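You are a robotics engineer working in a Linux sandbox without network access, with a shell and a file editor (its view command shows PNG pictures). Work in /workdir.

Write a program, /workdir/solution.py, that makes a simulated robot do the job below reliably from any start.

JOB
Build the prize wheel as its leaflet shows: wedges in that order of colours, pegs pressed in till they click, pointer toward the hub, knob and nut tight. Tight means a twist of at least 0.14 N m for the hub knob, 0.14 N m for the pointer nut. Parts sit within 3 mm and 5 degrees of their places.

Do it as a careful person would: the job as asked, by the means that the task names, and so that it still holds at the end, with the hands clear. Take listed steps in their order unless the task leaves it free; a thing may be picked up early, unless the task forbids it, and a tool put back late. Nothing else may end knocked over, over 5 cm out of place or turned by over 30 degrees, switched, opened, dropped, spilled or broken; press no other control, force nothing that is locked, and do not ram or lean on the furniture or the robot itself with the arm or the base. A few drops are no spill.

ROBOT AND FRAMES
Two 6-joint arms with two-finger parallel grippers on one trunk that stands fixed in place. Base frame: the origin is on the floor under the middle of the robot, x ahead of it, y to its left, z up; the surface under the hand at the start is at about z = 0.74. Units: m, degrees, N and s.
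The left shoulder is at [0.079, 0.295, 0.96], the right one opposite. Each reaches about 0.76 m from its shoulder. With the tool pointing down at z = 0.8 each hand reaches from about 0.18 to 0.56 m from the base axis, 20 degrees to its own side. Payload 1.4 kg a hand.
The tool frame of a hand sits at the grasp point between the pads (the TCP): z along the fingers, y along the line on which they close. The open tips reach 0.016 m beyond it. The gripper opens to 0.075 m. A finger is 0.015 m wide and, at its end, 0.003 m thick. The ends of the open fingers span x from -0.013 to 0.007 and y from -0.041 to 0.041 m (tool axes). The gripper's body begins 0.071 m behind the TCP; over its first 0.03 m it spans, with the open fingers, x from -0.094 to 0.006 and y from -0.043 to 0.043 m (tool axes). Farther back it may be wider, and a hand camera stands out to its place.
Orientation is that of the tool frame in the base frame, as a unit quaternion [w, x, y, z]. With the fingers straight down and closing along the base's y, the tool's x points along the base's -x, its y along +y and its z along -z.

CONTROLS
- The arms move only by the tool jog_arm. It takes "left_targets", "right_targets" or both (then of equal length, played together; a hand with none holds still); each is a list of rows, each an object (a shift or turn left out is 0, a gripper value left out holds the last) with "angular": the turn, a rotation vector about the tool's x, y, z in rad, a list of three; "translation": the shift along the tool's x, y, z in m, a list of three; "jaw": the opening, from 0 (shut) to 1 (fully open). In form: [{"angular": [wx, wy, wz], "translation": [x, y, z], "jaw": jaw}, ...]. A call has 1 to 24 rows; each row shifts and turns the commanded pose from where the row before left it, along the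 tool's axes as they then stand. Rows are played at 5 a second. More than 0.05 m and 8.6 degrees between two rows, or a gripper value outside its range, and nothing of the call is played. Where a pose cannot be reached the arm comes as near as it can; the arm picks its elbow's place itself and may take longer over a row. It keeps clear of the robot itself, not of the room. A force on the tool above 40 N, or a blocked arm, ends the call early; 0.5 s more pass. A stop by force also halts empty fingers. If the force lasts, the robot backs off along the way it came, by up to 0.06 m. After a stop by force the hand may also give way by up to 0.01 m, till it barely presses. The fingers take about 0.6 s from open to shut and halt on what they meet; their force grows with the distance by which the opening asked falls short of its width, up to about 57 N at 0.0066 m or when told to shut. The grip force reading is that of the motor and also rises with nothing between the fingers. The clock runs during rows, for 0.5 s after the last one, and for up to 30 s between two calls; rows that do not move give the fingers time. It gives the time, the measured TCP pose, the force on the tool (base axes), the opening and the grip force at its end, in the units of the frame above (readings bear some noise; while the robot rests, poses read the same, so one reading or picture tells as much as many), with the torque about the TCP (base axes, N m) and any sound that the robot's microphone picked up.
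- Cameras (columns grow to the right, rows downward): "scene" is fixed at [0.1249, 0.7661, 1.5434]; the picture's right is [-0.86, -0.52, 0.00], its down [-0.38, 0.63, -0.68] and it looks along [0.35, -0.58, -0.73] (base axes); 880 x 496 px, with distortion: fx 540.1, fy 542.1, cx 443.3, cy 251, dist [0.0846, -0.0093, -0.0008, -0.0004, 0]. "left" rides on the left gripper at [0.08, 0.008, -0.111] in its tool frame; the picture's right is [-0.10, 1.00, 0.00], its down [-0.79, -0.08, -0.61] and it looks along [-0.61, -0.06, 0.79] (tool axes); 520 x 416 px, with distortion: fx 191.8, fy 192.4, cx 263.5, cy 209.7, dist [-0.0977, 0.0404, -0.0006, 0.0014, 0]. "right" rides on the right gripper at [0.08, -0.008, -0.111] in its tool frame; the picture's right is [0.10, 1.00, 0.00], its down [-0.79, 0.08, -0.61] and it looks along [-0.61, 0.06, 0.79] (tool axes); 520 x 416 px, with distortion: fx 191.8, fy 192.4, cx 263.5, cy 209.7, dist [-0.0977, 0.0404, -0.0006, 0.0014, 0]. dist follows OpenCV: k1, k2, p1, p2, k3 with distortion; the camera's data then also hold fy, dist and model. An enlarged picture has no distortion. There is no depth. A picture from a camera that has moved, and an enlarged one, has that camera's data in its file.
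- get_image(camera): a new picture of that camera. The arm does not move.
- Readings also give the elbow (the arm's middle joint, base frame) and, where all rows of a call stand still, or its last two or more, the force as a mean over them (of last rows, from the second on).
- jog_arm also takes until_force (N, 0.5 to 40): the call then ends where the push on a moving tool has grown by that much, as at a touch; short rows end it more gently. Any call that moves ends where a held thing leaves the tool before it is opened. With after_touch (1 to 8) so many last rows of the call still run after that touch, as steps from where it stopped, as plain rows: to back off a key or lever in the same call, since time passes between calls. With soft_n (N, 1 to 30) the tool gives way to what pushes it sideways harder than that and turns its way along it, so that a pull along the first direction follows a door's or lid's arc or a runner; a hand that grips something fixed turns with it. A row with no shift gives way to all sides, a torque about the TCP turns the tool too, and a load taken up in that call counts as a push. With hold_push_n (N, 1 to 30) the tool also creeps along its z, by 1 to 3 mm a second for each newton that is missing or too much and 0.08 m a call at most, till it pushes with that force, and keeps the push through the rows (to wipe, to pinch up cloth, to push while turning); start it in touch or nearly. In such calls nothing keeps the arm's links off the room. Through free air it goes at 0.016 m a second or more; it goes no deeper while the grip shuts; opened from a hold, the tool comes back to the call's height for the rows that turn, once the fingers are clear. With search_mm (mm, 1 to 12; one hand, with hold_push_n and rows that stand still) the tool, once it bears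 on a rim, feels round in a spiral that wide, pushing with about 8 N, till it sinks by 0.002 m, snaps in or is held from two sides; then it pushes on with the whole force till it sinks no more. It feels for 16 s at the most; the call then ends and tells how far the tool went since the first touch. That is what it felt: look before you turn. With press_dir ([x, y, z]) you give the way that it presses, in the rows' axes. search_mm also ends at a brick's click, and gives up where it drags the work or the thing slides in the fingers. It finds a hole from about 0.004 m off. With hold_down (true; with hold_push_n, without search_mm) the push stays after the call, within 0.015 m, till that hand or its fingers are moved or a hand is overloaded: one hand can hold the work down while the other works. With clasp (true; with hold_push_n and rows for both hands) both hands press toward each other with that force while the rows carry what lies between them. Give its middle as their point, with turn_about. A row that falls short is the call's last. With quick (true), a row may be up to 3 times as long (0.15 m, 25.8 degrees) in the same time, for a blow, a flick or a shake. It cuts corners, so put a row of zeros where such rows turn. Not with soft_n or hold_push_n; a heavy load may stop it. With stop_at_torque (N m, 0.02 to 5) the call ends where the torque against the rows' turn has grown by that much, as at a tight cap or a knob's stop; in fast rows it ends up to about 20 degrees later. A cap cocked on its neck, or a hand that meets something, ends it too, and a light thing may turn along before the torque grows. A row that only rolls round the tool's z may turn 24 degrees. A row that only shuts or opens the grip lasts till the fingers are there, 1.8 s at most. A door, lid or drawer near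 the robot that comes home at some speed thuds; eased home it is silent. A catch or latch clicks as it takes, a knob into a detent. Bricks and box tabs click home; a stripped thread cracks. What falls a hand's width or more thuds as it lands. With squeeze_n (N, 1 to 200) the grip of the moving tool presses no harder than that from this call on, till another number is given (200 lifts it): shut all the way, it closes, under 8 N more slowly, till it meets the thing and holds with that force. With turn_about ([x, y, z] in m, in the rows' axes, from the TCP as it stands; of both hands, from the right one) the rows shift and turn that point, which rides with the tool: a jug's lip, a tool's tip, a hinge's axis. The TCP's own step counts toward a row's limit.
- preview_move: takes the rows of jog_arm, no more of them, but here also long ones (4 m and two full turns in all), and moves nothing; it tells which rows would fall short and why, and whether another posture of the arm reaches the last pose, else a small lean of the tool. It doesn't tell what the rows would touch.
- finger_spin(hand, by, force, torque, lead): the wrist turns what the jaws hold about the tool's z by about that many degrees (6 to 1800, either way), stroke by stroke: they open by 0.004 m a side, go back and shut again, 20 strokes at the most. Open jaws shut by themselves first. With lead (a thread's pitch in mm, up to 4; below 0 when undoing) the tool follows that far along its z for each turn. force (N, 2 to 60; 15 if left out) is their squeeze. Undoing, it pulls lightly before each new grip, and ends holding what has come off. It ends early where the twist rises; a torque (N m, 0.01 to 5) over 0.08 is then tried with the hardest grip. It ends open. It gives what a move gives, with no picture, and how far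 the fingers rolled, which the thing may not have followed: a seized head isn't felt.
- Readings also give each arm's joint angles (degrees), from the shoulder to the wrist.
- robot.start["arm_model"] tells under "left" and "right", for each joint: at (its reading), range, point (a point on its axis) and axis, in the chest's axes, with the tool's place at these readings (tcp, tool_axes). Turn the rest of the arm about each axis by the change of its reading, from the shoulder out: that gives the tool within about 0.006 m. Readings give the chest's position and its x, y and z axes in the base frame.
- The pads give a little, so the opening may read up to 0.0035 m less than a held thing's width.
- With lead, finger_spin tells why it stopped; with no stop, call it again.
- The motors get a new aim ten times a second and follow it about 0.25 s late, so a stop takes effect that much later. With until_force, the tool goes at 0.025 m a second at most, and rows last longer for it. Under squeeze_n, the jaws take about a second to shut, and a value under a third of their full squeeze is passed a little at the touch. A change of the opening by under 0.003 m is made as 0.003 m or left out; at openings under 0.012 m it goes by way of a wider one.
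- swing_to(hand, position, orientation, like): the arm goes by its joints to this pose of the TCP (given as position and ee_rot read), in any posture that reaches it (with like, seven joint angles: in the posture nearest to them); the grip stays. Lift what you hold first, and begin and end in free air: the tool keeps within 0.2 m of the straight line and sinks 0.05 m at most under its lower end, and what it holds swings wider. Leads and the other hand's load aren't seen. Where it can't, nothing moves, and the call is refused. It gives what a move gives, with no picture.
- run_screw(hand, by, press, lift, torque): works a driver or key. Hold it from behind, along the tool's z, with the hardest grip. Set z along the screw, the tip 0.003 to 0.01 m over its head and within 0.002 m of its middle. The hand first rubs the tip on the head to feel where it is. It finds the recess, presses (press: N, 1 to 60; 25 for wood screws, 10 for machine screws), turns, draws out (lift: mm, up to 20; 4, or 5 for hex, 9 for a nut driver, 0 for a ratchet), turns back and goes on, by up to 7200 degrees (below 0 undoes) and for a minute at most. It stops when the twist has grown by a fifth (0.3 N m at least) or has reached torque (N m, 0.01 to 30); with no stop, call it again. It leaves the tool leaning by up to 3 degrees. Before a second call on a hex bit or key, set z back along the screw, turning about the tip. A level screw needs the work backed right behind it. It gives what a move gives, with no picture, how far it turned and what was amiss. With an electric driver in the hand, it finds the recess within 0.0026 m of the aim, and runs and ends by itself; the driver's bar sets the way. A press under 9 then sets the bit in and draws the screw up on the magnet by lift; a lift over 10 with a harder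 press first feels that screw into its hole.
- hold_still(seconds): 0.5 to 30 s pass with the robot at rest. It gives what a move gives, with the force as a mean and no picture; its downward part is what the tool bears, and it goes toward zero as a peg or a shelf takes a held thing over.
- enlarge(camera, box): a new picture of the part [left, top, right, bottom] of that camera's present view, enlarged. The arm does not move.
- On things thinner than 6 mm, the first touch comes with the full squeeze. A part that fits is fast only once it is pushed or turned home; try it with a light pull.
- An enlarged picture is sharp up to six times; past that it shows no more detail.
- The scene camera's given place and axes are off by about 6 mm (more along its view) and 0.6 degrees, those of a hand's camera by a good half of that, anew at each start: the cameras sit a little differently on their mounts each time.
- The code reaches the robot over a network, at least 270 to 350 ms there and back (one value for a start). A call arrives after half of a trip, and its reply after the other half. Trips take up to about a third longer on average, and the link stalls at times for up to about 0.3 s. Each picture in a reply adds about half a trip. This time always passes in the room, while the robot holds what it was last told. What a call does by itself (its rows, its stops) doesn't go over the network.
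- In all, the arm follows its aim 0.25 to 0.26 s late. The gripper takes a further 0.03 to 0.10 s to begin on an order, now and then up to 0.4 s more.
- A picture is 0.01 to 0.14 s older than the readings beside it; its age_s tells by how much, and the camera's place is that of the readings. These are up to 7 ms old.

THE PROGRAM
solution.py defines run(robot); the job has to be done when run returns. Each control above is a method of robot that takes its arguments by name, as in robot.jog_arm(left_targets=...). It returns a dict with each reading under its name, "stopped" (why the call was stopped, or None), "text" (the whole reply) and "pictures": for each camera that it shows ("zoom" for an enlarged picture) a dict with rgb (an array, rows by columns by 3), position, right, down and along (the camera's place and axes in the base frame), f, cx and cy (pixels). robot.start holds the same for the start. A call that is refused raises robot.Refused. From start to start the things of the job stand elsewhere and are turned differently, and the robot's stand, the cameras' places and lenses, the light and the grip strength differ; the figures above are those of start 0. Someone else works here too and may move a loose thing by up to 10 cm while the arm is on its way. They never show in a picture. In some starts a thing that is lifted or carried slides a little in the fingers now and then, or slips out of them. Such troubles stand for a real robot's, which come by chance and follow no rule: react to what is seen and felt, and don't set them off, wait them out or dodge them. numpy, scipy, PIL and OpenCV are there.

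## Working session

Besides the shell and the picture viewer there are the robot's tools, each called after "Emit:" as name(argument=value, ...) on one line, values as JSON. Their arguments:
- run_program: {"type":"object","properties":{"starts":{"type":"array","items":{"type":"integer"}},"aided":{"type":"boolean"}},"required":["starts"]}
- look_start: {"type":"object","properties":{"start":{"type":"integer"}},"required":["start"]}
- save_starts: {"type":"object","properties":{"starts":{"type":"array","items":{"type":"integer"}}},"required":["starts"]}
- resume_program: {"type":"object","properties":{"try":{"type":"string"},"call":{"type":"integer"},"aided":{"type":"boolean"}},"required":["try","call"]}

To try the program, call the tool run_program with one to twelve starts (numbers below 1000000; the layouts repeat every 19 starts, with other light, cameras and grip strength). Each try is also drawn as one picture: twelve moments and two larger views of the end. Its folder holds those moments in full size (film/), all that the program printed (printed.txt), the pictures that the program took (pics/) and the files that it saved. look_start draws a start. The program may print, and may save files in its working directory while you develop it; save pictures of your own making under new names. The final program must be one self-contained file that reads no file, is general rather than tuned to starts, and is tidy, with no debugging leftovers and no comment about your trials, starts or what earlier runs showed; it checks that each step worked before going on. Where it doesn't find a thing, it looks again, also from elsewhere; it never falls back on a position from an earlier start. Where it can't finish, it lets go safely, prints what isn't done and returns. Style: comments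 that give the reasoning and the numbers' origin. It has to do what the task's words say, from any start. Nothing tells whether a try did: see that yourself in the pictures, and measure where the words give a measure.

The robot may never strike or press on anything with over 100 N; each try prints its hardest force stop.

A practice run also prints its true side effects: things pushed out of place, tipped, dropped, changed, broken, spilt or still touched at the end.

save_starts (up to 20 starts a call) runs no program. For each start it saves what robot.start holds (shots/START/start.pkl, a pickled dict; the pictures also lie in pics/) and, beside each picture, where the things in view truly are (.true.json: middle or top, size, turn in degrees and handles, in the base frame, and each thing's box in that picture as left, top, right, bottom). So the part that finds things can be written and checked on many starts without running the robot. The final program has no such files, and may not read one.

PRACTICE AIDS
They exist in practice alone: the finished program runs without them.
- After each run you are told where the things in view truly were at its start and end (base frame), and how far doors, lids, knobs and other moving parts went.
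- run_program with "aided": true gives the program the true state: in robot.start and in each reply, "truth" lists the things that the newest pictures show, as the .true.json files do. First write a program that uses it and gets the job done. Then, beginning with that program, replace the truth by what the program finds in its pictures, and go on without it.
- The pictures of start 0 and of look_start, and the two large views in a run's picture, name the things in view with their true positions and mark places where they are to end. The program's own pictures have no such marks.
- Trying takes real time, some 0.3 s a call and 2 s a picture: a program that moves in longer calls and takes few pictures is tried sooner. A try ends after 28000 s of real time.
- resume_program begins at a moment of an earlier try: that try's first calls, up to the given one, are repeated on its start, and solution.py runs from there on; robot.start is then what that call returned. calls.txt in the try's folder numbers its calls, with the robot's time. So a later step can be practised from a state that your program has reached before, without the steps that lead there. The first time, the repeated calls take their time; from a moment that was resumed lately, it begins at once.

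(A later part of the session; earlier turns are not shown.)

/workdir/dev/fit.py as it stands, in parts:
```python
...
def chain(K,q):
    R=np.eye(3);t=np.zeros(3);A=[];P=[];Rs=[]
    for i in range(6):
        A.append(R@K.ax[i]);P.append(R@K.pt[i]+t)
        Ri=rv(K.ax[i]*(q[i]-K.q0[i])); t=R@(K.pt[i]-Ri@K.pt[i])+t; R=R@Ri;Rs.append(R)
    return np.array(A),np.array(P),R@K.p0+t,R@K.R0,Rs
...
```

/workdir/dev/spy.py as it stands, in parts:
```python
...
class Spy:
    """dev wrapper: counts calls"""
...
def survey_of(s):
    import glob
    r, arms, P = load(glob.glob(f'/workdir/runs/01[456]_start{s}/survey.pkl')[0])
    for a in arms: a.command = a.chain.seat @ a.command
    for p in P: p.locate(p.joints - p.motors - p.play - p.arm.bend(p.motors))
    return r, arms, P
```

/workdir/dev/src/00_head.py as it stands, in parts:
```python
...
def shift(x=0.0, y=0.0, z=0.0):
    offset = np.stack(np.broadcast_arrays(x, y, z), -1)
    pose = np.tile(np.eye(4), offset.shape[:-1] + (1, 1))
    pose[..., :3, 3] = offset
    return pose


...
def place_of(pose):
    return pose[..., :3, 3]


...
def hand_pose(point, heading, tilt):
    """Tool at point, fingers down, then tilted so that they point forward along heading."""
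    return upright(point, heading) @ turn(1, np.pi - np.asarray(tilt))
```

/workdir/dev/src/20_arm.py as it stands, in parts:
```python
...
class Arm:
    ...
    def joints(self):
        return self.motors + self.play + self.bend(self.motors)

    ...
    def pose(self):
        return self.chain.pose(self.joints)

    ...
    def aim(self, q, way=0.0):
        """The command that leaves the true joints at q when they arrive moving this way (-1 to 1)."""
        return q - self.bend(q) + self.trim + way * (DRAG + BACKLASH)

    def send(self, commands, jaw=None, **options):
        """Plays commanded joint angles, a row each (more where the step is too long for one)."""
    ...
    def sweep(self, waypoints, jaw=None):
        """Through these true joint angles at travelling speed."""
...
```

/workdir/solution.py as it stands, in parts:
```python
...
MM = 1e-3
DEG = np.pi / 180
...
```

```bash
cd /workdir; cat dev/src/55_bench.py dev/src/60_plan.py dev/src/62_model.py; cat dev/dry.py dev/t3.py dev/spy.py dev/x1.py dev/lib.py
```

```text
# ---------------------------------------------------------------------------------------------
# What stands in the way, as heights over the table
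# ---------------------------------------------------------------------------------------------

def table_and_fixtures(pictures, parts):
    """Which cells are table, and how high the things on it are that do not belong to the kit."""
    shares = colour_shares(pictures, 0.0, parts)
    bare = scipy.ndimage.binary_opening(shares[0] > 0.5, iterations=2)
    blobs = scipy.ndimage.label(bare)[0]
    bare = blobs == np.bincount(blobs[bare]).argmax()
    # The top is a rectangle; its near edge gives the direction.
    columns = np.nonzero(bare.sum(0) > 25)[0]
    edge = CELLS[bare.argmax(0)[columns], columns]
    along_x, along_y = cv2.fitLine(np.float32(edge / MM), cv2.DIST_L1, 0, 0.01, 0.001)[:2, 0]
    depth, side = CELLS @ [1, -along_x / along_y], CELLS @ [along_x / along_y, 1]
    front = np.median(edge @ [1, -along_x / along_y])
    left, right = np.percentile(side[bare], [99.8, 0.2])
    inside = np.minimum(depth - front, np.minimum(left - side, side - right))
    solid = scipy.ndimage.binary_opening((shares[1:].sum(0) > 0.7) & (inside > 8 * MM), iterations=3)
    solid = scipy.ndimage.binary_closing(np.pad(solid, 5, "edge"), iterations=4)[5:-5, 5:-5]
    # A thing ends where the views see bare table past it ...
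    heights, below = np.zeros(MAP_SIZE, np.float32), solid
    for low, high in itertools.pairwise(np.array([0, 16, 21, 27, 35, 50, 75, 110, 300]) * MM):
        below = below & (colour_shares(pictures, low)[0] < 0.4) if low else below
        heights[below] = high
    # ... which none does past the leaflet, but that leans back by 37 degrees.
    run = np.cumsum(solid, 0)
    run = (run - np.maximum.accumulate(run * ~solid, 0)) * CELL
    heights = np.minimum(scipy.ndimage.grey_closing(heights, 21) * solid, 16 * MM + 1.5 * run).astype(np.float32)
    heights[CELLS[..., 0] < 0.19] = 0.17    # the plate that carries the arms
    return inside, heights


def skin(solids, spacing):
    """Points spread over the surfaces of these solids."""
    points = []
    for solid in solids:
        ends = zip(solid.corners.min(0), solid.corners.max(0))
        grid = np.stack(np.meshgrid(*(np.arange(low, high, spacing) for low, high in ends)), -1).reshape(-1, 3)
        depth = solid.distance(grid)
        points += [solid.corners, along_lines(solid.edges[:, 0], solid.edges[:, 1], spacing)[0],
                   grid[(depth < 1e-6) & (depth > -spacing)]]
    points = np.vstack(points)
    return points[np.unique(np.rint(points / (0.6 * spacing)), axis=0, return_index=True)[1]]


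@functools.lru_cache(maxsize=None)
def hand_skin(gap_mm):
    """Points on the hand, each with its rank: the farther from the tips, the more room it gets."""
    solids = hand_shape(gap_mm).solids
    groups = skin(solids[:2], 3 * MM), skin(solids[2:8], 6 * MM), skin(solids[8:] + HAND_BACK, 12 * MM)
    return np.vstack(groups), np.repeat([0, 1, 2], list(map(len, groups)))


class Obstacles:
    """Whatever is clear of these heights can also go straight up."""

    MARGINS = np.array([2, 4, 8, 14, 22]) * MM
    HEADROOM = np.array([0.5, 1.5, 6, 11, 18]) * MM

    def __init__(self, fixtures, parts):
        self.heights = np.max([fixtures] + [plan_of(part.shape, part.pose) for part in parts], axis=0)
        self.layers = np.array([grown(self.heights, m) + h for m, h in zip(self.MARGINS, self.HEADROOM)])

    def clears(self, tools, gap, ease=0, load=None):
        """For each tool pose, whether the hand is clear. ease: 0 barely, 1 well, 2 for travelling."""
        points, rank = hand_skin(2 * round(gap / 2 / MM))
        if load is not None:
            points, rank = np.vstack([points, load]), np.r_[rank, np.zeros(len(load), int)]
        places = carry(tools, points)
        return (places[..., 2] > self.layers[(rank + ease, *cell_of(places))]).all(-1)
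# ---------------------------------------------------------------------------------------------
# Choosing the arm, the grip and, where one grip will not do, a spot to put the part down between
# ---------------------------------------------------------------------------------------------

Leg = collections.namedtuple("Leg", "cost arm grip goal final")
OPENINGS = np.array([9, 4]) * MM     # room beside each finger: as liked, and the least
REGRIP_COST = 2.5                    # in the units of strain()


def opened(width, room):
    return np.minimum(width + 2 * room, FULL_GAP)


def strain(arm, tools, rise=0.03):
    """How awkward it is to bring the tool down to each pose from this high; inf if impossible."""
    q = arm.chain.joints(tools)
    slack = np.minimum(arm.slack(q), arm.slack(arm.chain.joints(shift(z=rise) @ tools)) + 2 * DEG)
    tilt = np.pi - lean_of(tools)
    cost = (0.4 * (tilt / (30 * DEG)) ** 2 + 3 * np.maximum(1 - slack / (16 * DEG), 0) ** 2
            + 0.15 * q[..., 5] ** 2 + 0.3 * q[..., 4] ** 2)
    return np.where(slack > 3 * DEG, cost, np.inf)


def crowding(obstacles, tools, widths, wanted):
    """What the neighbours add to the cost of the wanted tool poses, with the fingers opened."""
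    cost, widths = np.full(wanted.shape, np.inf), np.broadcast_to(widths, wanted.shape)
    for width in np.unique(widths[wanted]):
        these = wanted & (widths == width)
        _, first, back = np.unique(tools[these].round(4) + 0.0, axis=0, return_index=True, return_inverse=True)
        poses, extra = tools[these][first], np.full(len(first), np.inf)
        for price, room, ease in ((0, OPENINGS[0], 1), (0.7, OPENINGS[1], 1), (2, OPENINGS[1], 0)):
            left = np.nonzero(np.isinf(extra))[0]
            for batch in np.array_split(left, len(left) // 200 + 1):
                extra[batch[obstacles.clears(poses[batch], opened(width, room), ease)]] = price
        cost[these] = extra[back]
    return cost


def grip_costs(arms, obstacles, rest, poses, rise=0.03):
    """By arm, pose of the part and grip. Without obstacles, only the reach counts."""
    tools = poses[:, None] @ rest.grips
    cost = np.array([strain(arm, tools, rise) for arm in arms])
    if obstacles is not None:
        cost += crowding(obstacles, tools, rest.widths, np.isfinite(cost).any(0))
    return cost


def free_spots(arms, room, part):
    """Poses on the table where the part could wait, with their costs. room: map of the free radius."""
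    lie = inverse(part.footing) @ part.pose
    spare = (room - length(carry(lie, part.shape.corners)[:, :2]).max())[::8, ::8]
    places = CELLS[::8, ::8][spare > 10 * MM]
    cost = 2 * np.maximum(1 - spare[spare > 10 * MM] / 0.05, 0) ** 2 + 1.5 * apart(places, place_of(part.pose))
    # Half of the spots are for the left hand's reach, half for the right's, some for both.
    far = np.array([np.maximum(apart(places, arm.chain.base) - 0.45, 0) for arm in arms])
    keep = np.unique([np.argsort(cost + 12 * f)[:24:2] for f in (far[0], far[1], far.max(0), far.min(0))])
    yaws = np.arange(0, 360, 20) * DEG if part.period or not part.rest.upright else np.zeros(1)
    poses = upright(at_height(places[keep], 0.0)[:, None], yaws) @ lie
    return poses.reshape(-1, 4, 4), np.repeat(cost[keep], len(yaws))


def first_leg(arms, obstacles, room, part, finish, goals, direct=True):
    """The first move of the cheapest way to one of the goals; finish holds their grip_costs."""
    rest, pose = part.rest, part.pose
    start = grip_costs(arms, obstacles, rest, pose[None])
    total = start + finish if direct else np.full(finish.shape, np.inf)
    side, goal, grip = np.unravel_index(total.argmin(), total.shape)
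    best = Leg(total.min(), arms[side], grip, goals[goal], True)
    finish = finish.min(1, keepdims=True)
    if best.cost <= start.min() + finish.min() + REGRIP_COST:
        return best
    spots, prices = free_spots(arms, room, part)
    between = grip_costs(arms, None, rest, spots)
    bounds = (start + between).min((0, 2)) + (between + finish).min((0, 2)) + prices + REGRIP_COST
    for k in np.argsort(bounds)[:150]:
        if bounds[k] >= best.cost - 0.1:
            break
        costs = grip_costs(arms, obstacles, rest, spots[k][None])
        cost = (start + costs).min() + (costs + finish).min() + prices[k] + REGRIP_COST
        if cost < best.cost:
            side, _, grip = np.unravel_index((start + costs).argmin(), start.shape)
            best = Leg(cost, arms[side], grip, spots[k], False)
    return best
# ---------------------------------------------------------------------------------------------
# The state of the work
# ---------------------------------------------------------------------------------------------

HOLE_RADIUS = 62 * MM
SPINS = turn(2, np.arange(0, 360, 15) * DEG)
# Where each part sits on the stand, and how far above that it slips onto its shaft or into its hole.
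SEATS = {"bearing": (0, 20, 64.5), "disc": (0, 32, 52.5), "collar": (0, 64, 20.5), "knob": (0, 74, 10.5),
         "post": (ROD_X, 20, 80), "pointer": (ROD_X, 80, 20), "nut": (ROD_X, 90, 10)}
WEDGE_SEAT, WEDGE_ENTRY, PEG_SEAT, PEG_ENTRY = 12 * MM, 6 * MM, 3 * MM, 21 * MM    # over the disc's underside


class Bench:
    """Where everything is believed to be."""

    def __init__(self, arms):
        self.arms, self.parts = arms, kit()
        self.stand, self.disc = self.parts["stand"], self.parts["disc"]
        self.inside = self.fixtures = None
        self.reserved = np.zeros(MAP_SIZE, bool)    # kept free for the stand

    def placed(self, but=()):
        return [part for part in self.parts.values() if part.pose is not None and part not in but]

    def obstacles(self, but=()):
        return Obstacles(self.fixtures, self.placed(but))

    def room(self, obstacles):
        """For each cell, how far it is to the next thing or to the table's edge."""
        free = scipy.ndimage.distance_transform_edt((obstacles.heights == 0) & ~self.reserved) * CELL
        return np.minimum(free, self.inside - 10 * MM)

    def wheel(self):
        return [part for part in self.placed() if part.fitted and part.shape in (DISC, WEDGE, PEG)]

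    def assembly(self):
        return [self.stand] + [part for part in self.placed([self.stand]) if part.fitted]

    def move_together(self, parts, pose):
        """Puts the first of these parts at pose, and the others with it."""
        change = pose @ inverse(parts[0].pose)
        for part in parts:
            part.pose = change @ part.pose

    def seats(self, part):
        """The poses in which the part is where it belongs, and its way down to them."""
        if part.shape is WEDGE:
            first = next((other for other in self.wheel() if other.shape is WEDGE), None)
            if first is None:
                return self.free_holes(WEDGE) @ shift(z=WEDGE_SEAT), WEDGE_ENTRY
            onward = WEDGE_COLOURS.index(part.colour) - WEDGE_COLOURS.index(first.colour)
            slot = np.rint(yaw_of(inverse(self.disc.pose) @ first.pose) / (60 * DEG)) + onward
            return (self.disc.pose @ turn(2, slot * 60 * DEG) @ shift(HOLE_RADIUS, 0, WEDGE_SEAT))[None], WEDGE_ENTRY
        if part.shape is PEG:
            return (self.free_holes(PEG)[:, None] @ shift(z=PEG_SEAT) @ SPINS).reshape(-1, 4, 4), PEG_ENTRY
        x, z, entry = np.array(SEATS[part.name]) * MM
        # The pointer's tip is on its -x, where the hub is; the disc may have any turn.
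        return self.stand.pose @ shift(x, 0, z) @ (SPINS[:1] if part.shape is POINTER else SPINS), entry

    def free_holes(self, shape):
        holes = self.disc.pose @ turn(2, np.arange(6) * 60 * DEG) @ shift(HOLE_RADIUS)
        filled = [place_of(part.pose) for part in self.wheel() if part.shape is shape]
        return np.array([hole for hole in holes if all(apart(place_of(hole), f) > 0.02 for f in filled)])

    def plan(self, part):
        """The next move that brings the part nearer to its seat."""
        obstacles, (goals, entry) = self.obstacles([part]), self.seats(part)
        # Fingers let go of a peg or a screwed part before it is home.
        lift = {PEG: 9 * MM, KNOB: 8 * MM, NUT: 8 * MM}.get(part.shape, 0.0)
        finish = grip_costs(self.arms, obstacles, part.rest, shift(z=lift) @ goals, entry - lift + 0.02)
        return first_leg(self.arms, obstacles, self.room(obstacles), part, finish, goals)

    def choose_site(self):
        """A pose for the stand where knob and nut can be turned from straight above, the table it
        needs on the way and there, and the parts that lie on that."""
        home, loose = self.stand.pose, self.placed([self.stand])
        edge = carry(home, along_lines(*np.array([mirrored(STAND_PLATE, 0), np.roll(mirrored(STAND_PLATE, 0), 1, 0)]) * MM,
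                                       4 * MM)[0])
        moves = at_height(np.mgrid[-0.24:0.01:0.01, -0.12:0.125:0.01].reshape(2, -1).T, 0.0)
        sites = upright(moves) @ home
        cost = np.zeros(len(sites))
        for x, z in ((0, 0.115), (ROD_X * MM, 0.12)):
            tops = place_of(sites @ shift(x, 0, z))
            cost += np.min([strain(arm, hand_pose(tops, np.arctan2(*(tops - arm.chain.base).T[1::-1]), 0.0), 0.01)
                            for arm in self.arms], axis=0)
        cost += 8 * np.maximum(np.max([apart(place_of(sites), arm.chain.base) for arm in self.arms], 0) - 0.5, 0)
        swept = edge + moves[:, None, None] * np.linspace(0, 1, 25)[:, None, None]
        cost[(grown(self.fixtures, 6 * MM)[cell_of(swept[:, 2:])] > 0).any((1, 2))] = np.inf
        cost[self.inside[cell_of(swept[:, -1])].min(1) < 6 * MM] = np.inf
        in_way = []
        for part in loose:
            away = scipy.ndimage.distance_transform_edt(plan_of(part.shape, part.pose) == 0) * CELL
            near = away[cell_of(swept)].min(2)
            in_way.append((near[:, 2:].min(1) < 7 * MM) | (near[:, -1] < 14 * MM)
                          | (away[cell_of(place_of(sites))] < 0.09))
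            cost += in_way[-1] * (0.3 + 5 * part.shape.size)
        k = cost.argmin()
        if np.isinf(cost[k]):
            raise Trouble("there is no place for the stand within reach")
        needed = np.any([plan_of(STAND, upright(moves[k] * share) @ home) > 0 for share in np.linspace(0, 1, 9)], 0)
        needed = grown(needed | (apart(CELLS, place_of(sites[k])) < 0.08), 10 * MM)
        return sites[k], needed, [part for part, blocks in zip(loose, in_way) if blocks[k]]

    def plan_aside(self, part, site):
        """A move that gets the part out of the stand's way, to where it is handy later."""
        obstacles = self.obstacles([part])
        # What matters of its seat is about where it is and which way up.
        goals = site @ shift(ROD_X * MM * (part.name in ("post", "pointer", "nut")), 0, 0.06) @ SPINS
        goals = goals[:1] if part.shape is POINTER else goals
        finish = grip_costs(self.arms, None, part.rest, goals)
        return first_leg(self.arms, obstacles, self.room(obstacles), part, finish, goals, direct=False)
exec(open('dev/lib.py').read())
def bench_of(s):
    arms,poses,inside,H=load(f'dev/found/{s}.pkl');B=Bench(arms);B.inside,B.fixtures=inside,H
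    for k in poses: B.parts[k].pose=poses[k]
    if s==9: B.parts['bearing'].pose=upright([.73,-.157,0]);B.fixtures[(apart(CELLS,[.73,-.157])<.024)]=0
    if s==11: B.parts['peg 6'].pose=upright([.37,.122,.015],-78*DEG)@lying(7,18.5)
    return B
def show(part,leg):
    if np.isinf(leg.cost): return part.name+':FAIL'
    T=part.pose@part.rest.grips[leg.grip];return '%s%s%.0f%s(%.1f)'%(part.name.replace(' wedge','').replace('peg ','p'),leg.arm.side[0].upper(),(np.pi-lean_of(T))/DEG,'' if leg.final else '>',leg.cost)
if __name__=='__main__':
  I=[]
  for s in map(int,sys.argv[1:]):
    B=bench_of(s);t=time.time();out=[];n=0
    site,B.reserved,way=B.choose_site()
    while way:
        legs=[B.plan_aside(p,site) for p in way[:]];k=np.argmin([l.cost for l in legs]);p=way.pop(k);out.append(show(p,legs[k]));p.pose=legs[k].goal;n+=1
    c=grip_costs(B.arms,B.obstacles([B.stand]),B.stand.rest,np.array([B.stand.pose,site])).sum(1).min()
    B.stand.pose=site;B.reserved[:]=0;out.append('| stand %s (%.1f)'%(place_of(site)[:2].round(2),c))
    O=B.obstacles();I.append((np.dstack([np.sqrt(O.heights/.06).clip(0,1)*255]*2+[(B.inside>0)*120]).astype(np.uint8)[::-1,::-1])[50:-20].copy());cv2.putText(I[-1],str(s),(10,40),0,1,(255,255,255),2)
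    groups=[['bearing'],['disc'],[c+' wedge' for c in WEDGE_COLOURS],[f'peg {k+1}' for k in range(6)],['collar'],['knob'],['post'],['pointer'],['nut']]
    for g in groups:
        g=[B.parts[k] for k in g]
        while g:
            legs=[B.plan(p) for p in g];k=np.argmin([l.cost for l in legs]);p=g[k];l=legs[k];out.append(show(p,l));n+=1
            if np.isinf(l.cost) or n>70: g.pop(k);p.pose=l.goal;p.fitted=True;continue
            p.pose=l.goal
            if l.final: p.fitted=True;g.pop(k)
    print(s,'n',n,'t %.0f'%(time.time()-t),' '.join(out))
  pickle.dump(I,open('dev/dry%s.pkl'%sys.argv[1],'wb'))
exec(open('dev/lib.py').read())
def find(plan,wanted,K,log=0):
    kinds=collections.defaultdict(list)
    for part in sorted(wanted,key=lambda p:-p.shape.size): kinds[part.shape,part.colour].append(part)
    for parts in kinds.values():
        known=[p for p in K.values() if p.pose is not None];n=parts[0].name
        for merit,pose,rest in plan.candidates(parts[0],len(parts),known):
            if is_taken(K[n].shape,pose,known): continue
            if log and (parts and merit<.5 or not parts and merit>.2): print('   ',n,'low' if parts else 'spare',round(merit,2),place_of(pose).round(3))
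            if parts and merit>.2: p=parts.pop(0);p.pose,p.rest=pose,rest;known.append(p)
for s in map(int,sys.argv[1:]):
  r,arms,P=survey_of(s);K=kit();t=time.time()
  big=[p for p in K.values() if p.shape.size>.09]
  find(Plan(P,0,7),big,K);level(arms,P,big)
  for p in big:p.pose=None
  find(Plan(P),list(K.values()),K,1)
  if any(p.pose is None for p in K.values()): find(Plan(P,.015,3),[p for p in K.values() if p.pose is None],K,1)
  level(arms,P,K.values())
  t1=time.time()-t;inside,H=table_and_fixtures(P,[p for p in K.values() if p.pose is not None])
  print(s,'t %.1f %.1f'%(t1,time.time()-t),'missing',[k for k,p in K.items() if p.pose is None])
  save(f'dev/found/{s}.pkl',(arms,{k:p.pose for k,p in K.items()},inside.astype(np.float32),H))
import pickle, time, os
np.set_printoptions(suppress=True, precision=3, linewidth=220)
class Spy:
    """dev wrapper: counts calls"""
    def __init__(s, robot, n=0):
        s.robot = robot; s.start = robot.start; s.Refused = robot.Refused; s.n = n; s.truth = None; s.spent = 0
    def __getattr__(s, name):
        if name.startswith('__') or name == 'robot': raise AttributeError(name)
        f = getattr(s.robot, name)
        def call(**kw):
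            s.n += 1; t = time.time()
            r = f(**kw); s.spent += time.time() - t
            if 'truth' in r: s.truth = r['truth']
            return r
        return call
    def __getstate__(s): return {'n': s.n, 'start': s.start, 'spent': s.spent}
    def __setstate__(s, d): s.__dict__.update(d)
class _P(pickle.Pickler):
    def reducer_override(s, o):
        if isinstance(o, type) and o.__name__ in globals() and globals()[o.__name__] is o: return (eval, ('NAMES[%r]' % o.__name__,))
        return NotImplemented
def save(name, obj):
    with open(name, 'wb') as f: _P(f).dump(obj)
def load(name):
    import builtins; builtins.NAMES = globals()
    with open(name, 'rb') as f: return pickle.load(f)
def survey_of(s):
    import glob
    r, arms, P = load(glob.glob(f'/workdir/runs/01[456]_start{s}/survey.pkl')[0])
    for a in arms: a.command = a.chain.seat @ a.command
    for p in P: p.locate(p.joints - p.motors - p.play - p.arm.bend(p.motors))
    return r, arms, P
SURVEY = [(0.30, 0.42, 0.98, 0, 0), (0.42, 0.50, 0.93, -20, 15), (0.55, 0.36, 0.95, 10, 17), (0.42, 0.35, 0.92, -70, 45),
          (0.36, 0.33, 0.93, 0, -15), (0.40, 0.25, 1.03, -55, 20), (0.50, 0.20, 0.93, 10, 15),
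          (0.30, 0.17, 0.97, 50, 5), (0.50, 0.10, 0.97, -10, 30), (0.38, 0.08, 0.93, -100, -15),
          (0.46, -0.02, 0.96, -15, 35), (0.32, 0.05, 1.0, -20, 15), (0.40, 0.22, 0.92, -15, 55)]
def park(a):
    s = 1 if a.side == 'left' else -1
    a.sweep([a.chain.joints(hand_pose([0.25, 0.42 * s, 0.99], 0.3 * s, 0))])
def run(robot):
    robot = Spy(robot); t0 = time.time()
    arms = [Arm(robot, s) for s in SIDES]; P = []
    park(arms[1])
    for a in arms:
        s = 1 if a.side == 'left' else -1
        for x, y, z, h, t in SURVEY:
            q = a.chain.joints(hand_pose([x, y * s, z], h * s * DEG, t * DEG))
            a.sweep([q]); P.append(a.picture())
            if 0: print(a.side, 'slack %.0f' % (a.chain.slack(q) / DEG), (a.joints - q) / DEG, (a.motors - a.chain.joints(a.command)) / DEG, a.reply['stopped'])
        park(a)
    print('survey', time.time() - t0)
    print(calibrate(arms, P), time.time() - t0, robot.n)
    save('survey.pkl', (robot, arms, P))
import glob,pickle,sys,json,time
for _f in sorted(glob.glob('/workdir/dev/src/*.py')): exec(compile(open(_f).read(),_f,'exec'))
sys.path.insert(0,'/workdir/dev')
from m import montage
np.set_printoptions(suppress=True,precision=3,linewidth=200)
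class Fake:
    def __init__(s,start): s.start=start
def mkpic(arm,raw,play,gap=0.075):
    p=Picture(raw,None);p.arm,p.play,p.gap=arm,play,gap
    p.motors=arm.chain.joints(camera_pose(raw)@inverse(arm.chain.mount));p.locate();return p
exec(open('/workdir/dev/spy.py').read())
def sheet(ims,cols,f='dev/a.png',size=(520,417)):
    ims=[cv2.resize(np.ascontiguousarray(i),size,interpolation=cv2.INTER_AREA)[:,:,::-1] for i in ims]
    while len(ims)%cols: ims.append(ims[0]*0)
    cv2.imwrite(f,np.vstack([np.hstack(ims[i:i+cols]) for i in range(0,len(ims),cols)]))
def rectify(p,o,u,v,x0,x1,y0,y1,k=10,grid=5):
    X,Y=np.meshgrid(np.arange(x0*k,x1*k)/k,np.arange(y1*k,y0*k,-1)/k)
    px=p.project(np.array(o)+(X[...,None]*np.array(u)+Y[...,None]*np.array(v))*MM).astype(np.float32)
    im=cv2.remap(p.rgb,px[...,0],px[...,1],cv2.INTER_CUBIC);ov=im.copy()
    for x in range(int(np.ceil(x0/grid))*grid,x1,grid):
        cv2.line(ov,(int((x-x0)*k),0),(int((x-x0)*k),9999),(0,255,255) if x else (255,0,255),1)
        if x%(2*grid)==0: cv2.putText(im,str(x),(int((x-x0)*k)+2,12),0,.4,(255,255,0),1);cv2.putText(ov,str(x),(int((x-x0)*k)+2,12),0,.4,(255,255,0),1)
    for y in range(int(np.ceil(y0/grid))*grid,y1,grid):
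        cv2.line(ov,(0,int((y1-y)*k)),(9999,int((y1-y)*k)),(0,255,255) if y else (255,0,255),1)
        if y%(2*grid)==0: cv2.putText(im,str(y),(2,int((y1-y)*k)-2),0,.4,(255,255,0),1);cv2.putText(ov,str(y),(2,int((y1-y)*k)-2),0,.4,(255,255,0),1)
    return cv2.addWeighted(im,.65,ov,.35,0)
def side(p,o,*a,**k):
    d=np.array(o)-place_of(p.pose);u=unit(np.cross(d,UP));return rectify(p,o,u,UP,*a,**k)
def top(p,o,yaw,*a,**k):
    c,s=np.cos(yaw*DEG),np.sin(yaw*DEG);return rectify(p,o,[c,s,0],[-s,c,0],*a,**k)
def pack(ims,W=2000,f='dev/a.png'):
    out=np.zeros((4000,W,3),np.uint8);x=y=h=0
    for i in ims:
        if x+i.shape[1]>W: x=0;y+=h+4;h=0
        out[y:y+i.shape[0],x:x+i.shape[1]]=i;x+=i.shape[1]+4;h=max(h,i.shape[0])
    cv2.imwrite(f,out[:y+h,:,::-1])
def overlay(p,items,screens=(),k=1):
    im=cv2.resize(p.rgb,None,fx=k,fy=k,interpolation=cv2.INTER_CUBIC).copy()
    for (shape,pose),col in zip(items,itertools.cycle([(0,255,0),(255,0,255),(0,255,255),(255,255,0)])):
        for u,v in drawn_lines(p,shape,pose,screens)[0]: cv2.circle(im,(int(((u+.5)*k-.5)*16),int(((v+.5)*k-.5)*16)),10,col,-1,cv2.LINE_AA,4)
    return im
def sd(rot,yaw,xy,z): return np.diag(np.r_[rot*DEG,rot*DEG,yaw*DEG,xy*MM,xy*MM,z*MM]**2)
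def judge(arms,verbose=True):
    obs=load('/workdir/dev/obs.pkl');E=[];X=[]
    for k,p,rel,c,tr in obs:
        p.arm=arms[SIDES.index(p.arm.side)];p.locate();T=p.pose@rel;E.append(carry(T,c[None])[0]-tr);X.append(tr)
    E=np.array(E);X=np.array(X);A=np.concatenate([-cross_matrix(X-X.mean(0)),np.tile(np.eye(3),(len(X),1,1))],2).reshape(-1,6)
    w=np.linalg.lstsq(A,E.ravel(),rcond=None)[0];R=(E.ravel()-A@w).reshape(-1,3)
    if verbose:
        for o,r in zip(obs,R): print('  %-8s'%o[0],np.round(r/MM,1),np.round(o[1].joints/DEG))
    print('rigid',w[:3]/DEG,w[3:]/MM,'rms',R.std(0)/MM)

def truth_of(s):
    t=json.load(open(f'/workdir/shots/{s}/pics/000_scene.true.json'))['things']
    for c in('left','right'):
        t+=[o for o in json.load(open(f'/workdir/shots/{s}/pics/000_{c}.true.json'))['things'] if all(o['centre']!=u['centre'] for u in t)]
    return t
```

View /workdir/start0/pics/000_scene.png

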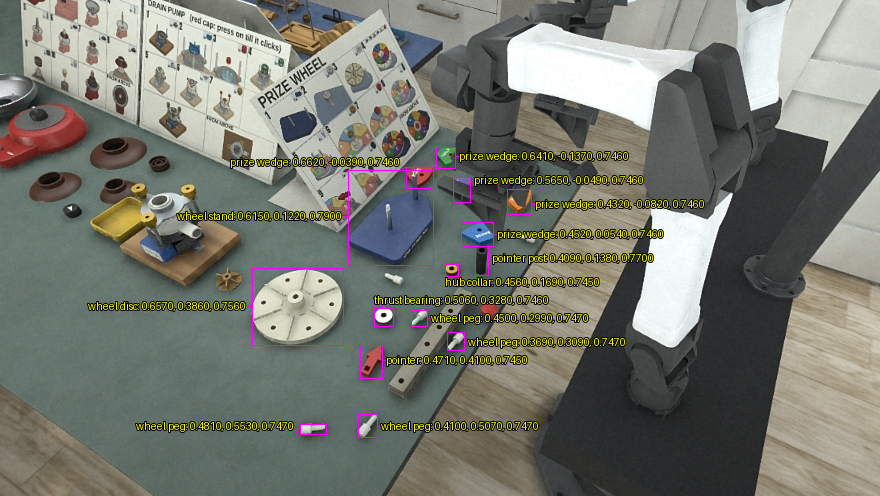

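```bash
cd /workdir; cat dev/build.py dev/ed.py; ls runs | tail -22; tail -5 runs/014_start1/calls.txt; cat > dev/x3.py <<'EOF'
def run(robot):
    old, arms, P = survey_of(1); robot = Spy(robot, old.n)
    for a in arms: a.robot = robot
    a = arms[0]; rng = np.random.default_rng(0)
    def err(q): return (place_of(a.pose) - place_of(a.chain.pose(q))) / MM
    for x, y, z, h, t in [(.42,.13,.16,-25,0),(.45,.05,.17,-30,20),(.5,.2,.2,-10,60),(.36,.3,.15,40,-20),(.55,.3,.16,0,30)]:
        T = hand_pose([x, y, z], h * DEG, t * DEG); q = a.chain.joints(T); top = a.chain.joints(shift(z=.04) @ T)
        a.sweep([top]); print('sweep', (a.joints - top) / DEG, err(top))
        for k in range(3):
            if k: a.sweep([top])
            way = np.clip((q - a.joints) / (.3 * DEG), -1, 1); d = (q - a.joints) / DEG
            a.send([a.aim(u, way) for u in list(np.linspace(a.joints, q, 6)[1:]) + [q]])
            print('  glide', d.round(1), ((a.joints - q) / DEG).round(2), err(q).round(1))
            a.trim += (q - a.joints) * (np.abs(d) > 1)
        for run_up, n in ((.8, 2), (1.3, 3), (2, 4)):
            E = []
            for k in range(4):
                way = np.array([1, 0, 1, -1, 1, 0.]) * (k >= 0)
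                g = q + way * rng.normal(0, .2, 6) * DEG
                b = g - way * run_up * DEG
                a.send([a.aim(b, -way)] * 2 + [a.aim(u, way) for u in np.linspace(b, g, n + 1)[1:]])
                E.append((a.joints - g) / DEG)
            print('  run', run_up, 'mean', np.mean(E, 0).round(2), 'sd', np.std(E, 0).round(3))
    print(a.reply['text']); print(a.reply.keys())
EOF
python dev/build.py dev/spy.py dev/x3.py
```

```text
import sys,glob
src=[open(f).read().rstrip('\n') for f in sorted(glob.glob('/workdir/dev/src/*.py'))]
src+=[open(f).read().rstrip('\n') for f in sys.argv[1:]]
open('/workdir/solution.py','w').write('\n\n\n'.join(src)+'\n')
def sub(f,a,b):
    f='/workdir/dev/'+f; s=open(f).read(); assert s.count(a)==1,(f,a,s.count(a)); open(f,'w').write(s.replace(a,b))
def between(f,a,b,new):
    f='/workdir/dev/'+f; s=open(f).read(); i=s.index(a); j=s.index(b,i) if b else len(s); open(f,'w').write(s[:i]+new+s[j:])
011_start1
012_start1
013_start1
014_start1
014_start16
014_start2
014_start9
015_start0
015_start10
015_start11
015_start12
015_start13
015_start14
015_start3
015_start4
015_start5
015_start6
015_start7
015_start8
016_start15
016_start17
016_start18
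51 89.7 s jog_arm
52 90.0 s get_image
53 92.5 s jog_arm
54 92.8 s get_image
55 96.0 s jog_arm
```

Emit:
resume_program(try="014_start1", call=55)

```text
start 1: the program ran to its end; ended at 266 s after 90 calls; force stops 0; side effects: none; picture: runs/017_start1/film.png
truly, at the start (base frame, m): wheel stand middle [0.54, -0.081, 0.79], turned -90.0 degrees; thrust bearing middle [0.303, 0.042, 0.746], turned 5.0 degrees; wheel disc middle [0.596, 0.203, 0.756], turned 154.0 degrees; prize wedge middle [0.563, -0.271, 0.746], turned 106.0 degrees; prize wedge middle [0.349, -0.373, 0.746], turned 12.0 degrees; prize wedge middle [0.439, -0.36, 0.746], turned 18.0 degrees; prize wedge middle [0.34, -0.266, 0.746], turned -167.0 degrees; prize wedge middle [0.536, -0.399, 0.746], turned -113.0 degrees; prize wedge middle [0.429, -0.255, 0.746], turned -175.0 degrees; hub collar middle [0.355, -0.189, 0.745], turned 147.0 degrees; pointer post middle [0.388, -0.066, 0.77], turned 37.0 degrees; pointer middle [0.429, 0.139, 0.745], turned -164.0 degrees; wheel peg middle [0.327, -0.04, 0.747], turned 144.0 degrees; wheel peg middle [0.557, 0.063, 0.747], turned 164.0 degrees; wheel peg middle [0.414, 0.249, 0.747], turned 85.0 degrees; wheel peg middle [0.4, -0.167, 0.747], turned 159.0 degrees
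truly, at the end (base frame, m): wheel stand middle [0.54, -0.081, 0.79], turned -90.0 degrees; thrust bearing middle [0.303, 0.042, 0.746], turned 5.0 degrees; wheel disc middle [0.596, 0.203, 0.756], turned 154.0 degrees; prize wedge middle [0.563, -0.271, 0.746], turned 106.0 degrees; prize wedge middle [0.349, -0.373, 0.746], turned 12.0 degrees; prize wedge middle [0.439, -0.36, 0.746], turned 18.0 degrees; prize wedge middle [0.34, -0.266, 0.746], turned -167.0 degrees; prize wedge middle [0.536, -0.399, 0.746], turned -113.0 degrees; prize wedge middle [0.429, -0.255, 0.746], turned -175.0 degrees; hub collar middle [0.355, -0.189, 0.745], turned 147.0 degrees; pointer post middle [0.388, -0.066, 0.77], turned 37.0 degrees; pointer middle [0.429, 0.139, 0.745], turned -164.0 degrees; wheel peg middle [0.327, -0.04, 0.747], turned 144.0 degrees; wheel peg middle [0.557, 0.063, 0.747], turned 164.0 degrees; wheel peg middle [0.414, 0.249, 0.747], turned 85.0 degrees; wheel peg middle [0.4, -0.167, 0.747], turned 159.0 degrees
0.008 0.078 0.084 0.072 0.   ]
sweep [ 0.281  0.173 -0.273 -0.123 -0.32   0.149] [ 1.257  2.695 -0.653]
  glide [-0.3  2.1  6.1 -8.   0.3 -0.1] [ 0.15  0.27 -0.56  0.5  -0.06  0.09] [0.6 1.1 0.9]
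  glide [-0.2  2.1  5.4 -7.6  0.1 -0.1] [ 0.15 -0.17  0.29 -0.11 -0.06  0.08] [-0.9  0.9 -0.1]
  glide [-0.2  1.2  6.3 -8.   0.1 -0.1] [ 0.15  0.24 -0.24  0.09 -0.06  0.12] [ 0.5  1.2 -0.5]
  run 0.8 mean [ 0.52  0.24  0.12 -0.26 -0.07  0.24] sd [0.072 0.    0.1   0.111 0.103 0.001]
  run 1.3 mean [ 0.3   0.18  0.4  -0.36 -0.19  0.26] sd [0.127 0.029 0.145 0.157 0.113 0.016]
  run 2 mean [ 0.41  0.14  0.14 -0.13 -0.14  0.24] sd [0.119 0.014 0.183 0.164 0.073 0.021]
sweep [ 0.284 -0.246  0.69  -0.463  0.323  0.176] [-1.034  1.622 -1.343]
  glide [-0.3  1.6  6.5 -8.  -0.3 -0.2] [ 0.16 -0.16 -0.21  0.07  0.12  0.16] [0.9 1.1 2.4]
  glide [-0.2  0.6  6.5 -7.7 -0.2 -0.1] [ 0.16 -0.09  0.59 -0.14  0.16  0.14] [-2.2  1.  -2.4]
  glide [-0.2  0.3  7.5 -8.3 -0.2 -0.1] [ 0.16  0.08 -0.52  0.28  0.16  0.14] [1.3 1.  1.9]
  run 0.8 mean [ 0.2   0.08  0.22 -0.42  0.01  0.1 ] sd [0.12  0.    0.232 0.227 0.051 0.028]
  run 1.3 mean [ 0.25  0.05  0.31 -0.29  0.08  0.11] sd [0.093 0.    0.352 0.29  0.09  0.   ]
  run 2 mean [ 0.22  0.04  0.31 -0.3   0.15  0.07] sd [0.04  0.001 0.083 0.201 0.136 0.041]
t: 265.8
left_position: [0.5596, 0.3069, 0.9073]
left_ee_rot: [0.284, 0.017, 0.959, 0.003]
left_contact_force: [1.5, -0.5, 1.8]
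left_moment: [0.02, 0.09, 0.01]
left_finger_gap: 0.075
left_grasp_force: 0.0
left_joint angles: [-0.8, 31.7, 0.0, 84.0, 31.3, 89.3, -2.5]
left_elbow: [0.219, 0.302, 1.1851]
right_position: [0.2489, -0.4236, 0.9884]
right_ee_rot: [-0.004, 0.15, 0.989, -0.001]
right_contact_force: [1.0, -1.1, 0.1]
right_moment: [-0.02, 0.02, -0.01]
right_finger_gap: 0.075
right_grasp_force: 0.0
right_joint angles: [-30.5, -0.6, 0.0, 103.3, 77.6, 90.3, -13.1]
right_elbow: [0.075, -0.309, 1.2242]
left joints allow a turn about the tool's z of: [120.0, -120.0]
chest position: [0.0001, 0.0001, 0.9602]
chest axes: [[1.0, 0.0, 0.0], [0.0, 1.0, 0.0], [0.0, 0.0, 1.0]]
dict_keys(['stopped', 'text', 't', 'left_position', 'left_ee_rot', 'left_contact_force', 'left_moment', 'left_finger_gap', 'left_grasp_force', 'left_joint angles', 'left_elbow', 'right_position', 'right_ee_rot', 'right_contact_force', 'right_moment', 'right_finger_gap', 'right_grasp_force', 'right_joint angles', 'right_elbow', "left joints allow a turn about the tool's z of", 'chest position', 'chest axes', 'pictures'])
```

```bash
cd /workdir; cat runs/017_start1/printed.txt | head -22; cat dev/x2.py; ls runs; for r in runs/00[2-9]*; do echo $r; wc -l $r/printed.txt; done
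```

```text
sweep [-0.048 -0.131  0.156 -0.205 -0.053  0.13 ] [ 0.236 -0.199  0.14 ]
  glide [ 0.   0.2  8.8 -8.9  0.1 -0.1] [-0.05 -0.04 -0.15  0.36 -0.05  0.13] [-0.7  0.2  1.1]
  glide [ 0.   0.2  8.7 -8.9  0.1 -0.1] [-0.05  0.06 -0.35  0.35 -0.05  0.04] [-0.  -0.2  1.1]
  glide [ 0.   0.   8.8 -8.8  0.  -0. ] [-0.05  0.02  0.47 -0.36 -0.03  0.06] [-0.7  0.1 -2.1]
  run 0.8 mean [ 0.16  0.02  0.2  -0.16 -0.06  0.04] sd [0.176 0.    0.167 0.138 0.032 0.008]
  run 1.3 mean [ 0.35  0.02  0.43 -0.36 -0.01  0.05] sd [0.167 0.013 0.189 0.128 0.039 0.003]
  run 2 mean [ 0.24  0.01  0.16  0.02 -0.07  0.06] sd [0.159 0.    0.225 0.17  0.125 0.012]
sweep [ 0.043  0.446 -0.365  0.215  0.271  0.038] [ 0.16  -0.594 -1.743]
  glide [-0.  -0.2  9.1 -9.2 -0.3 -0. ] [ 0.04  0.26 -0.3   0.47 -0.07 -0.05] [-0.4  0.9 -0.8]
  glide [-0.  -0.2  8.1 -8.1  0.1  0. ] [ 0.04  0.12 -0.02 -0.14 -0.07 -0.06] [ 0.8  0.1 -0.7]
  glide [-0.  -0.   8.  -8.   0.1  0.1] [ 0.04  0.07  0.37 -0.17 -0.07 -0.06] [-0.6  1.  -2.3]
  run 0.8 mean [ 0.31  0.08  0.08 -0.42  0.25  0.03] sd [0.073 0.015 0.321 0.221 0.067 0.047]
  run 1.3 mean [ 0.35  0.07  0.24 -0.48  0.08  0.09] sd [0.137 0.033 0.16  0.121 0.13  0.011]
  run 2 mean [ 0.38  0.02  0.37 -0.45  0.08  0.09] sd [0.098 0.008 0.317 0.203 0.087 0.004]
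sweep [ 0.469  0.117  0.076 -0.072  0.103  0.032] [ 0.666  3.354 -1.218]
  glide [-0.5  3.8  5.8 -9.7 -0.1 -0. ] [ 0.28 -0.29  0.26 -0.07  0.17  0.03] [-0.5  1.9  0.6]
  glide [-0.3  3.5  6.2 -9.6 -0.2 -0. ] [ 0.04  0.24  0.01 -0.31  0.07  0.01] [ 0.7 -0.1 -0.9]
  glide [-0.   3.8  5.9 -9.6 -0.1 -0. ] [ 0.04  0.02  0.09 -0.29  0.07  0.04] [0.4 0.  0.1]
  run 0.8 mean [ 0.45  0.02 -0.36  0.16  0.37  0.04] sd [0.049 0.004 0.193 0.153 0.146 0.   ]
  run 1.3 mean [ 0.53  0.02 -0.35  0.39  0.35  0.05] sd [0.098 0.003 0.154 0.107 0.076 0.003]
  run 2 mean [ 0.39  0.03 -0.27  0.43  0.22  0.05] sd [0.113 0.008 0.078 0.084 0.072 0.   ]
sweep [ 0.281  0.173 -0.273 -0.123 -0.32   0.149] [ 1.257  2.695 -0.653]
def park(a):
    s = 1 if a.side == 'left' else -1
    a.sweep([a.chain.joints(hand_pose([0.25, 0.42 * s, 0.99], 0.3 * s, 0))])
def view_pose(a, point, az, slant, dist, alpha=15):
    T = hand_pose([0, 0, 0], az * DEG, (slant - alpha) * DEG)
    d = T[:3, :3] @ [-np.sin(alpha * DEG), 0, np.cos(alpha * DEG)]
    T[:3, 3] = point - d * dist - T[:3, :3] @ place_of(a.mount())
    return T
def box(p, r, h=None):
    h = r if h is None else h
    return np.array(p) + np.array(list(itertools.product([-r, r], [-r, r], [-h, h])))
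def run(robot):
    old, arms, P = load('/workdir/runs/011_start1/survey.pkl')
    robot = Spy(robot, old.n)
    for a in arms: a.robot = robot
    L, R = arms; out = {}
    def see(a, name, p, r, views, h=None, more=()):
        p = np.array(p); head = np.arctan2(*(p - a.chain.base)[1::-1]) / DEG
        for az, slant, dist in views:
            T = view_pose(a, p, head + az, slant, dist); q = a.chain.joints(T)
            print(name, az, slant, place_of(T), a.chain.slack(q) / DEG)
            if a.chain.slack(q) < 3 * DEG: continue
            up = lambda q: q - [0, max(0, 0.9 - a.chain.pose(q)[2, 3]) / 0.4, 0, 0, 0, 0]
            if not a.sweep([up(a.joints), up(q), q]): print(a.reply['text'])
            out.setdefault(name, []).append(a.picture(box(p, r, h)))
            for n2, p2, r2 in more: out.setdefault(n2, []).append(a.picture(box(p2, r2)))
    V = [(0, 15, 0.21), (0, 68, 0.19), (55, 50, 0.2)]
    see(L, 'peg', (0.414, 0.249, 0.747), 0.018, V, 0.005)
    see(L, 'pointer', (0.429, 0.139, 0.745), 0.03, V, 0.005)
    see(L, 'bearing', (0.303, 0.042, 0.746), 0.018, [(0, 5, 0.22), (0, 60, 0.19), (-50, 45, .22)], 0.005)
    see(L, 'disc', (0.596, 0.203, 0.756), 0.07, [(0, 32, 0.24), (0, 76, 0.24), (40, 55, 0.24), (-40, 50, 0.24)], 0.01,
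        [('hub', (0.596, 0.203, 0.756), 0.025), ('rim', (0.54, 0.203, 0.756), 0.02)])
    see(L, 'stand', (0.54, -0.081, 0.77), 0.08, [(0, 68, 0.3)], 0.03, [('axle', (0.54, -0.047, 0.825), 0.01), ('rod', (0.54, -0.152, 0.825), 0.01)])
    park(L)
    see(R, 'wedge', (0.429, -0.255, 0.746), 0.036, V, 0.005)
    see(R, 'collar', (0.355, -0.189, 0.745), 0.015, [(0, 10, 0.21), (0, 60, 0.19), (55, 55, 0.2)], 0.005)
    see(R, 'post', (0.388, -0.066, 0.77), 0.02, [(0, 20, 0.23), (0, 74, 0.22), (-50, 65, 0.22)], 0.025, [('knob', (0.325, -0.12, 0.752), 0.025), ('nut', (0.445, -0.105, 0.75), 0.025)])
    see(R, 'stand', (0.54, -0.081, 0.77), 0.08, [(0, 35, 0.27), (0, 70, 0.26), (-40, 60, .26)], 0.03, [('axle', (0.54, -0.047, 0.825), 0.01), ('rod', (0.54, -0.152, 0.825), 0.01)])
    # the right hand as seen by the left camera
    park(R); p = np.array([0.33, -0.05, 0.95])
    for roll, gap in ((-40, 0.03), (50, 0.03), (50, 0.0), (140, 0.03), (140, 0.075)):
        R.sweep([R.chain.joints(hand_pose(p, roll * DEG, 0))], jaw=gap); R.grip(gap)
        L.sweep([L.chain.joints(view_pose(L, p + [0, 0, 0.03], -40, 85, 0.27, 10))])
        out.setdefault('hand', []).append((L.picture(box(p + [0, 0, 0.03], 0.035, 0.045)), R.pose, R.gap))
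        out['hand'].append((L.picture(box(p + [0, 0, 0.1], 0.1)), R.pose, R.gap))
        out['hand'].append((R.picture(carry(R.pose, box([0, 0, -0.01], 0.035, 0.02))), R.pose, R.gap))
    R.grip(0.075); park(R); park(L)
    save('geo.pkl', (robot, arms, out))
002_start1
003_start1
004_start1
005_start1
005_start5
006_start1
006_start2
007_start1
008_start1
009_start1
010_start1
011_start1
012_start1
013_start1
014_start1
014_start16
014_start2
014_start9
015_start0
015_start10
015_start11
015_start12
015_start13
015_start14
015_start3
015_start4
015_start5
015_start6
015_start7
015_start8
016_start15
016_start17
016_start18
017_start1
runs/002_start1
runs/003_start1
14 runs/003_start1/printed.txt
runs/004_start1
96 runs/004_start1/printed.txt
runs/005_start1
0 runs/005_start1/printed.txt
runs/005_start5
0 runs/005_start5/printed.txt
runs/006_start1
0 runs/006_start1/printed.txt
runs/006_start2
0 runs/006_start2/printed.txt
runs/007_start1
19 runs/007_start1/printed.txt
runs/008_start1
24 runs/008_start1/printed.txt
runs/009_start1
14 runs/009_start1/printed.txtwc: runs/002_start1/printed.txt: No such file or directory
```

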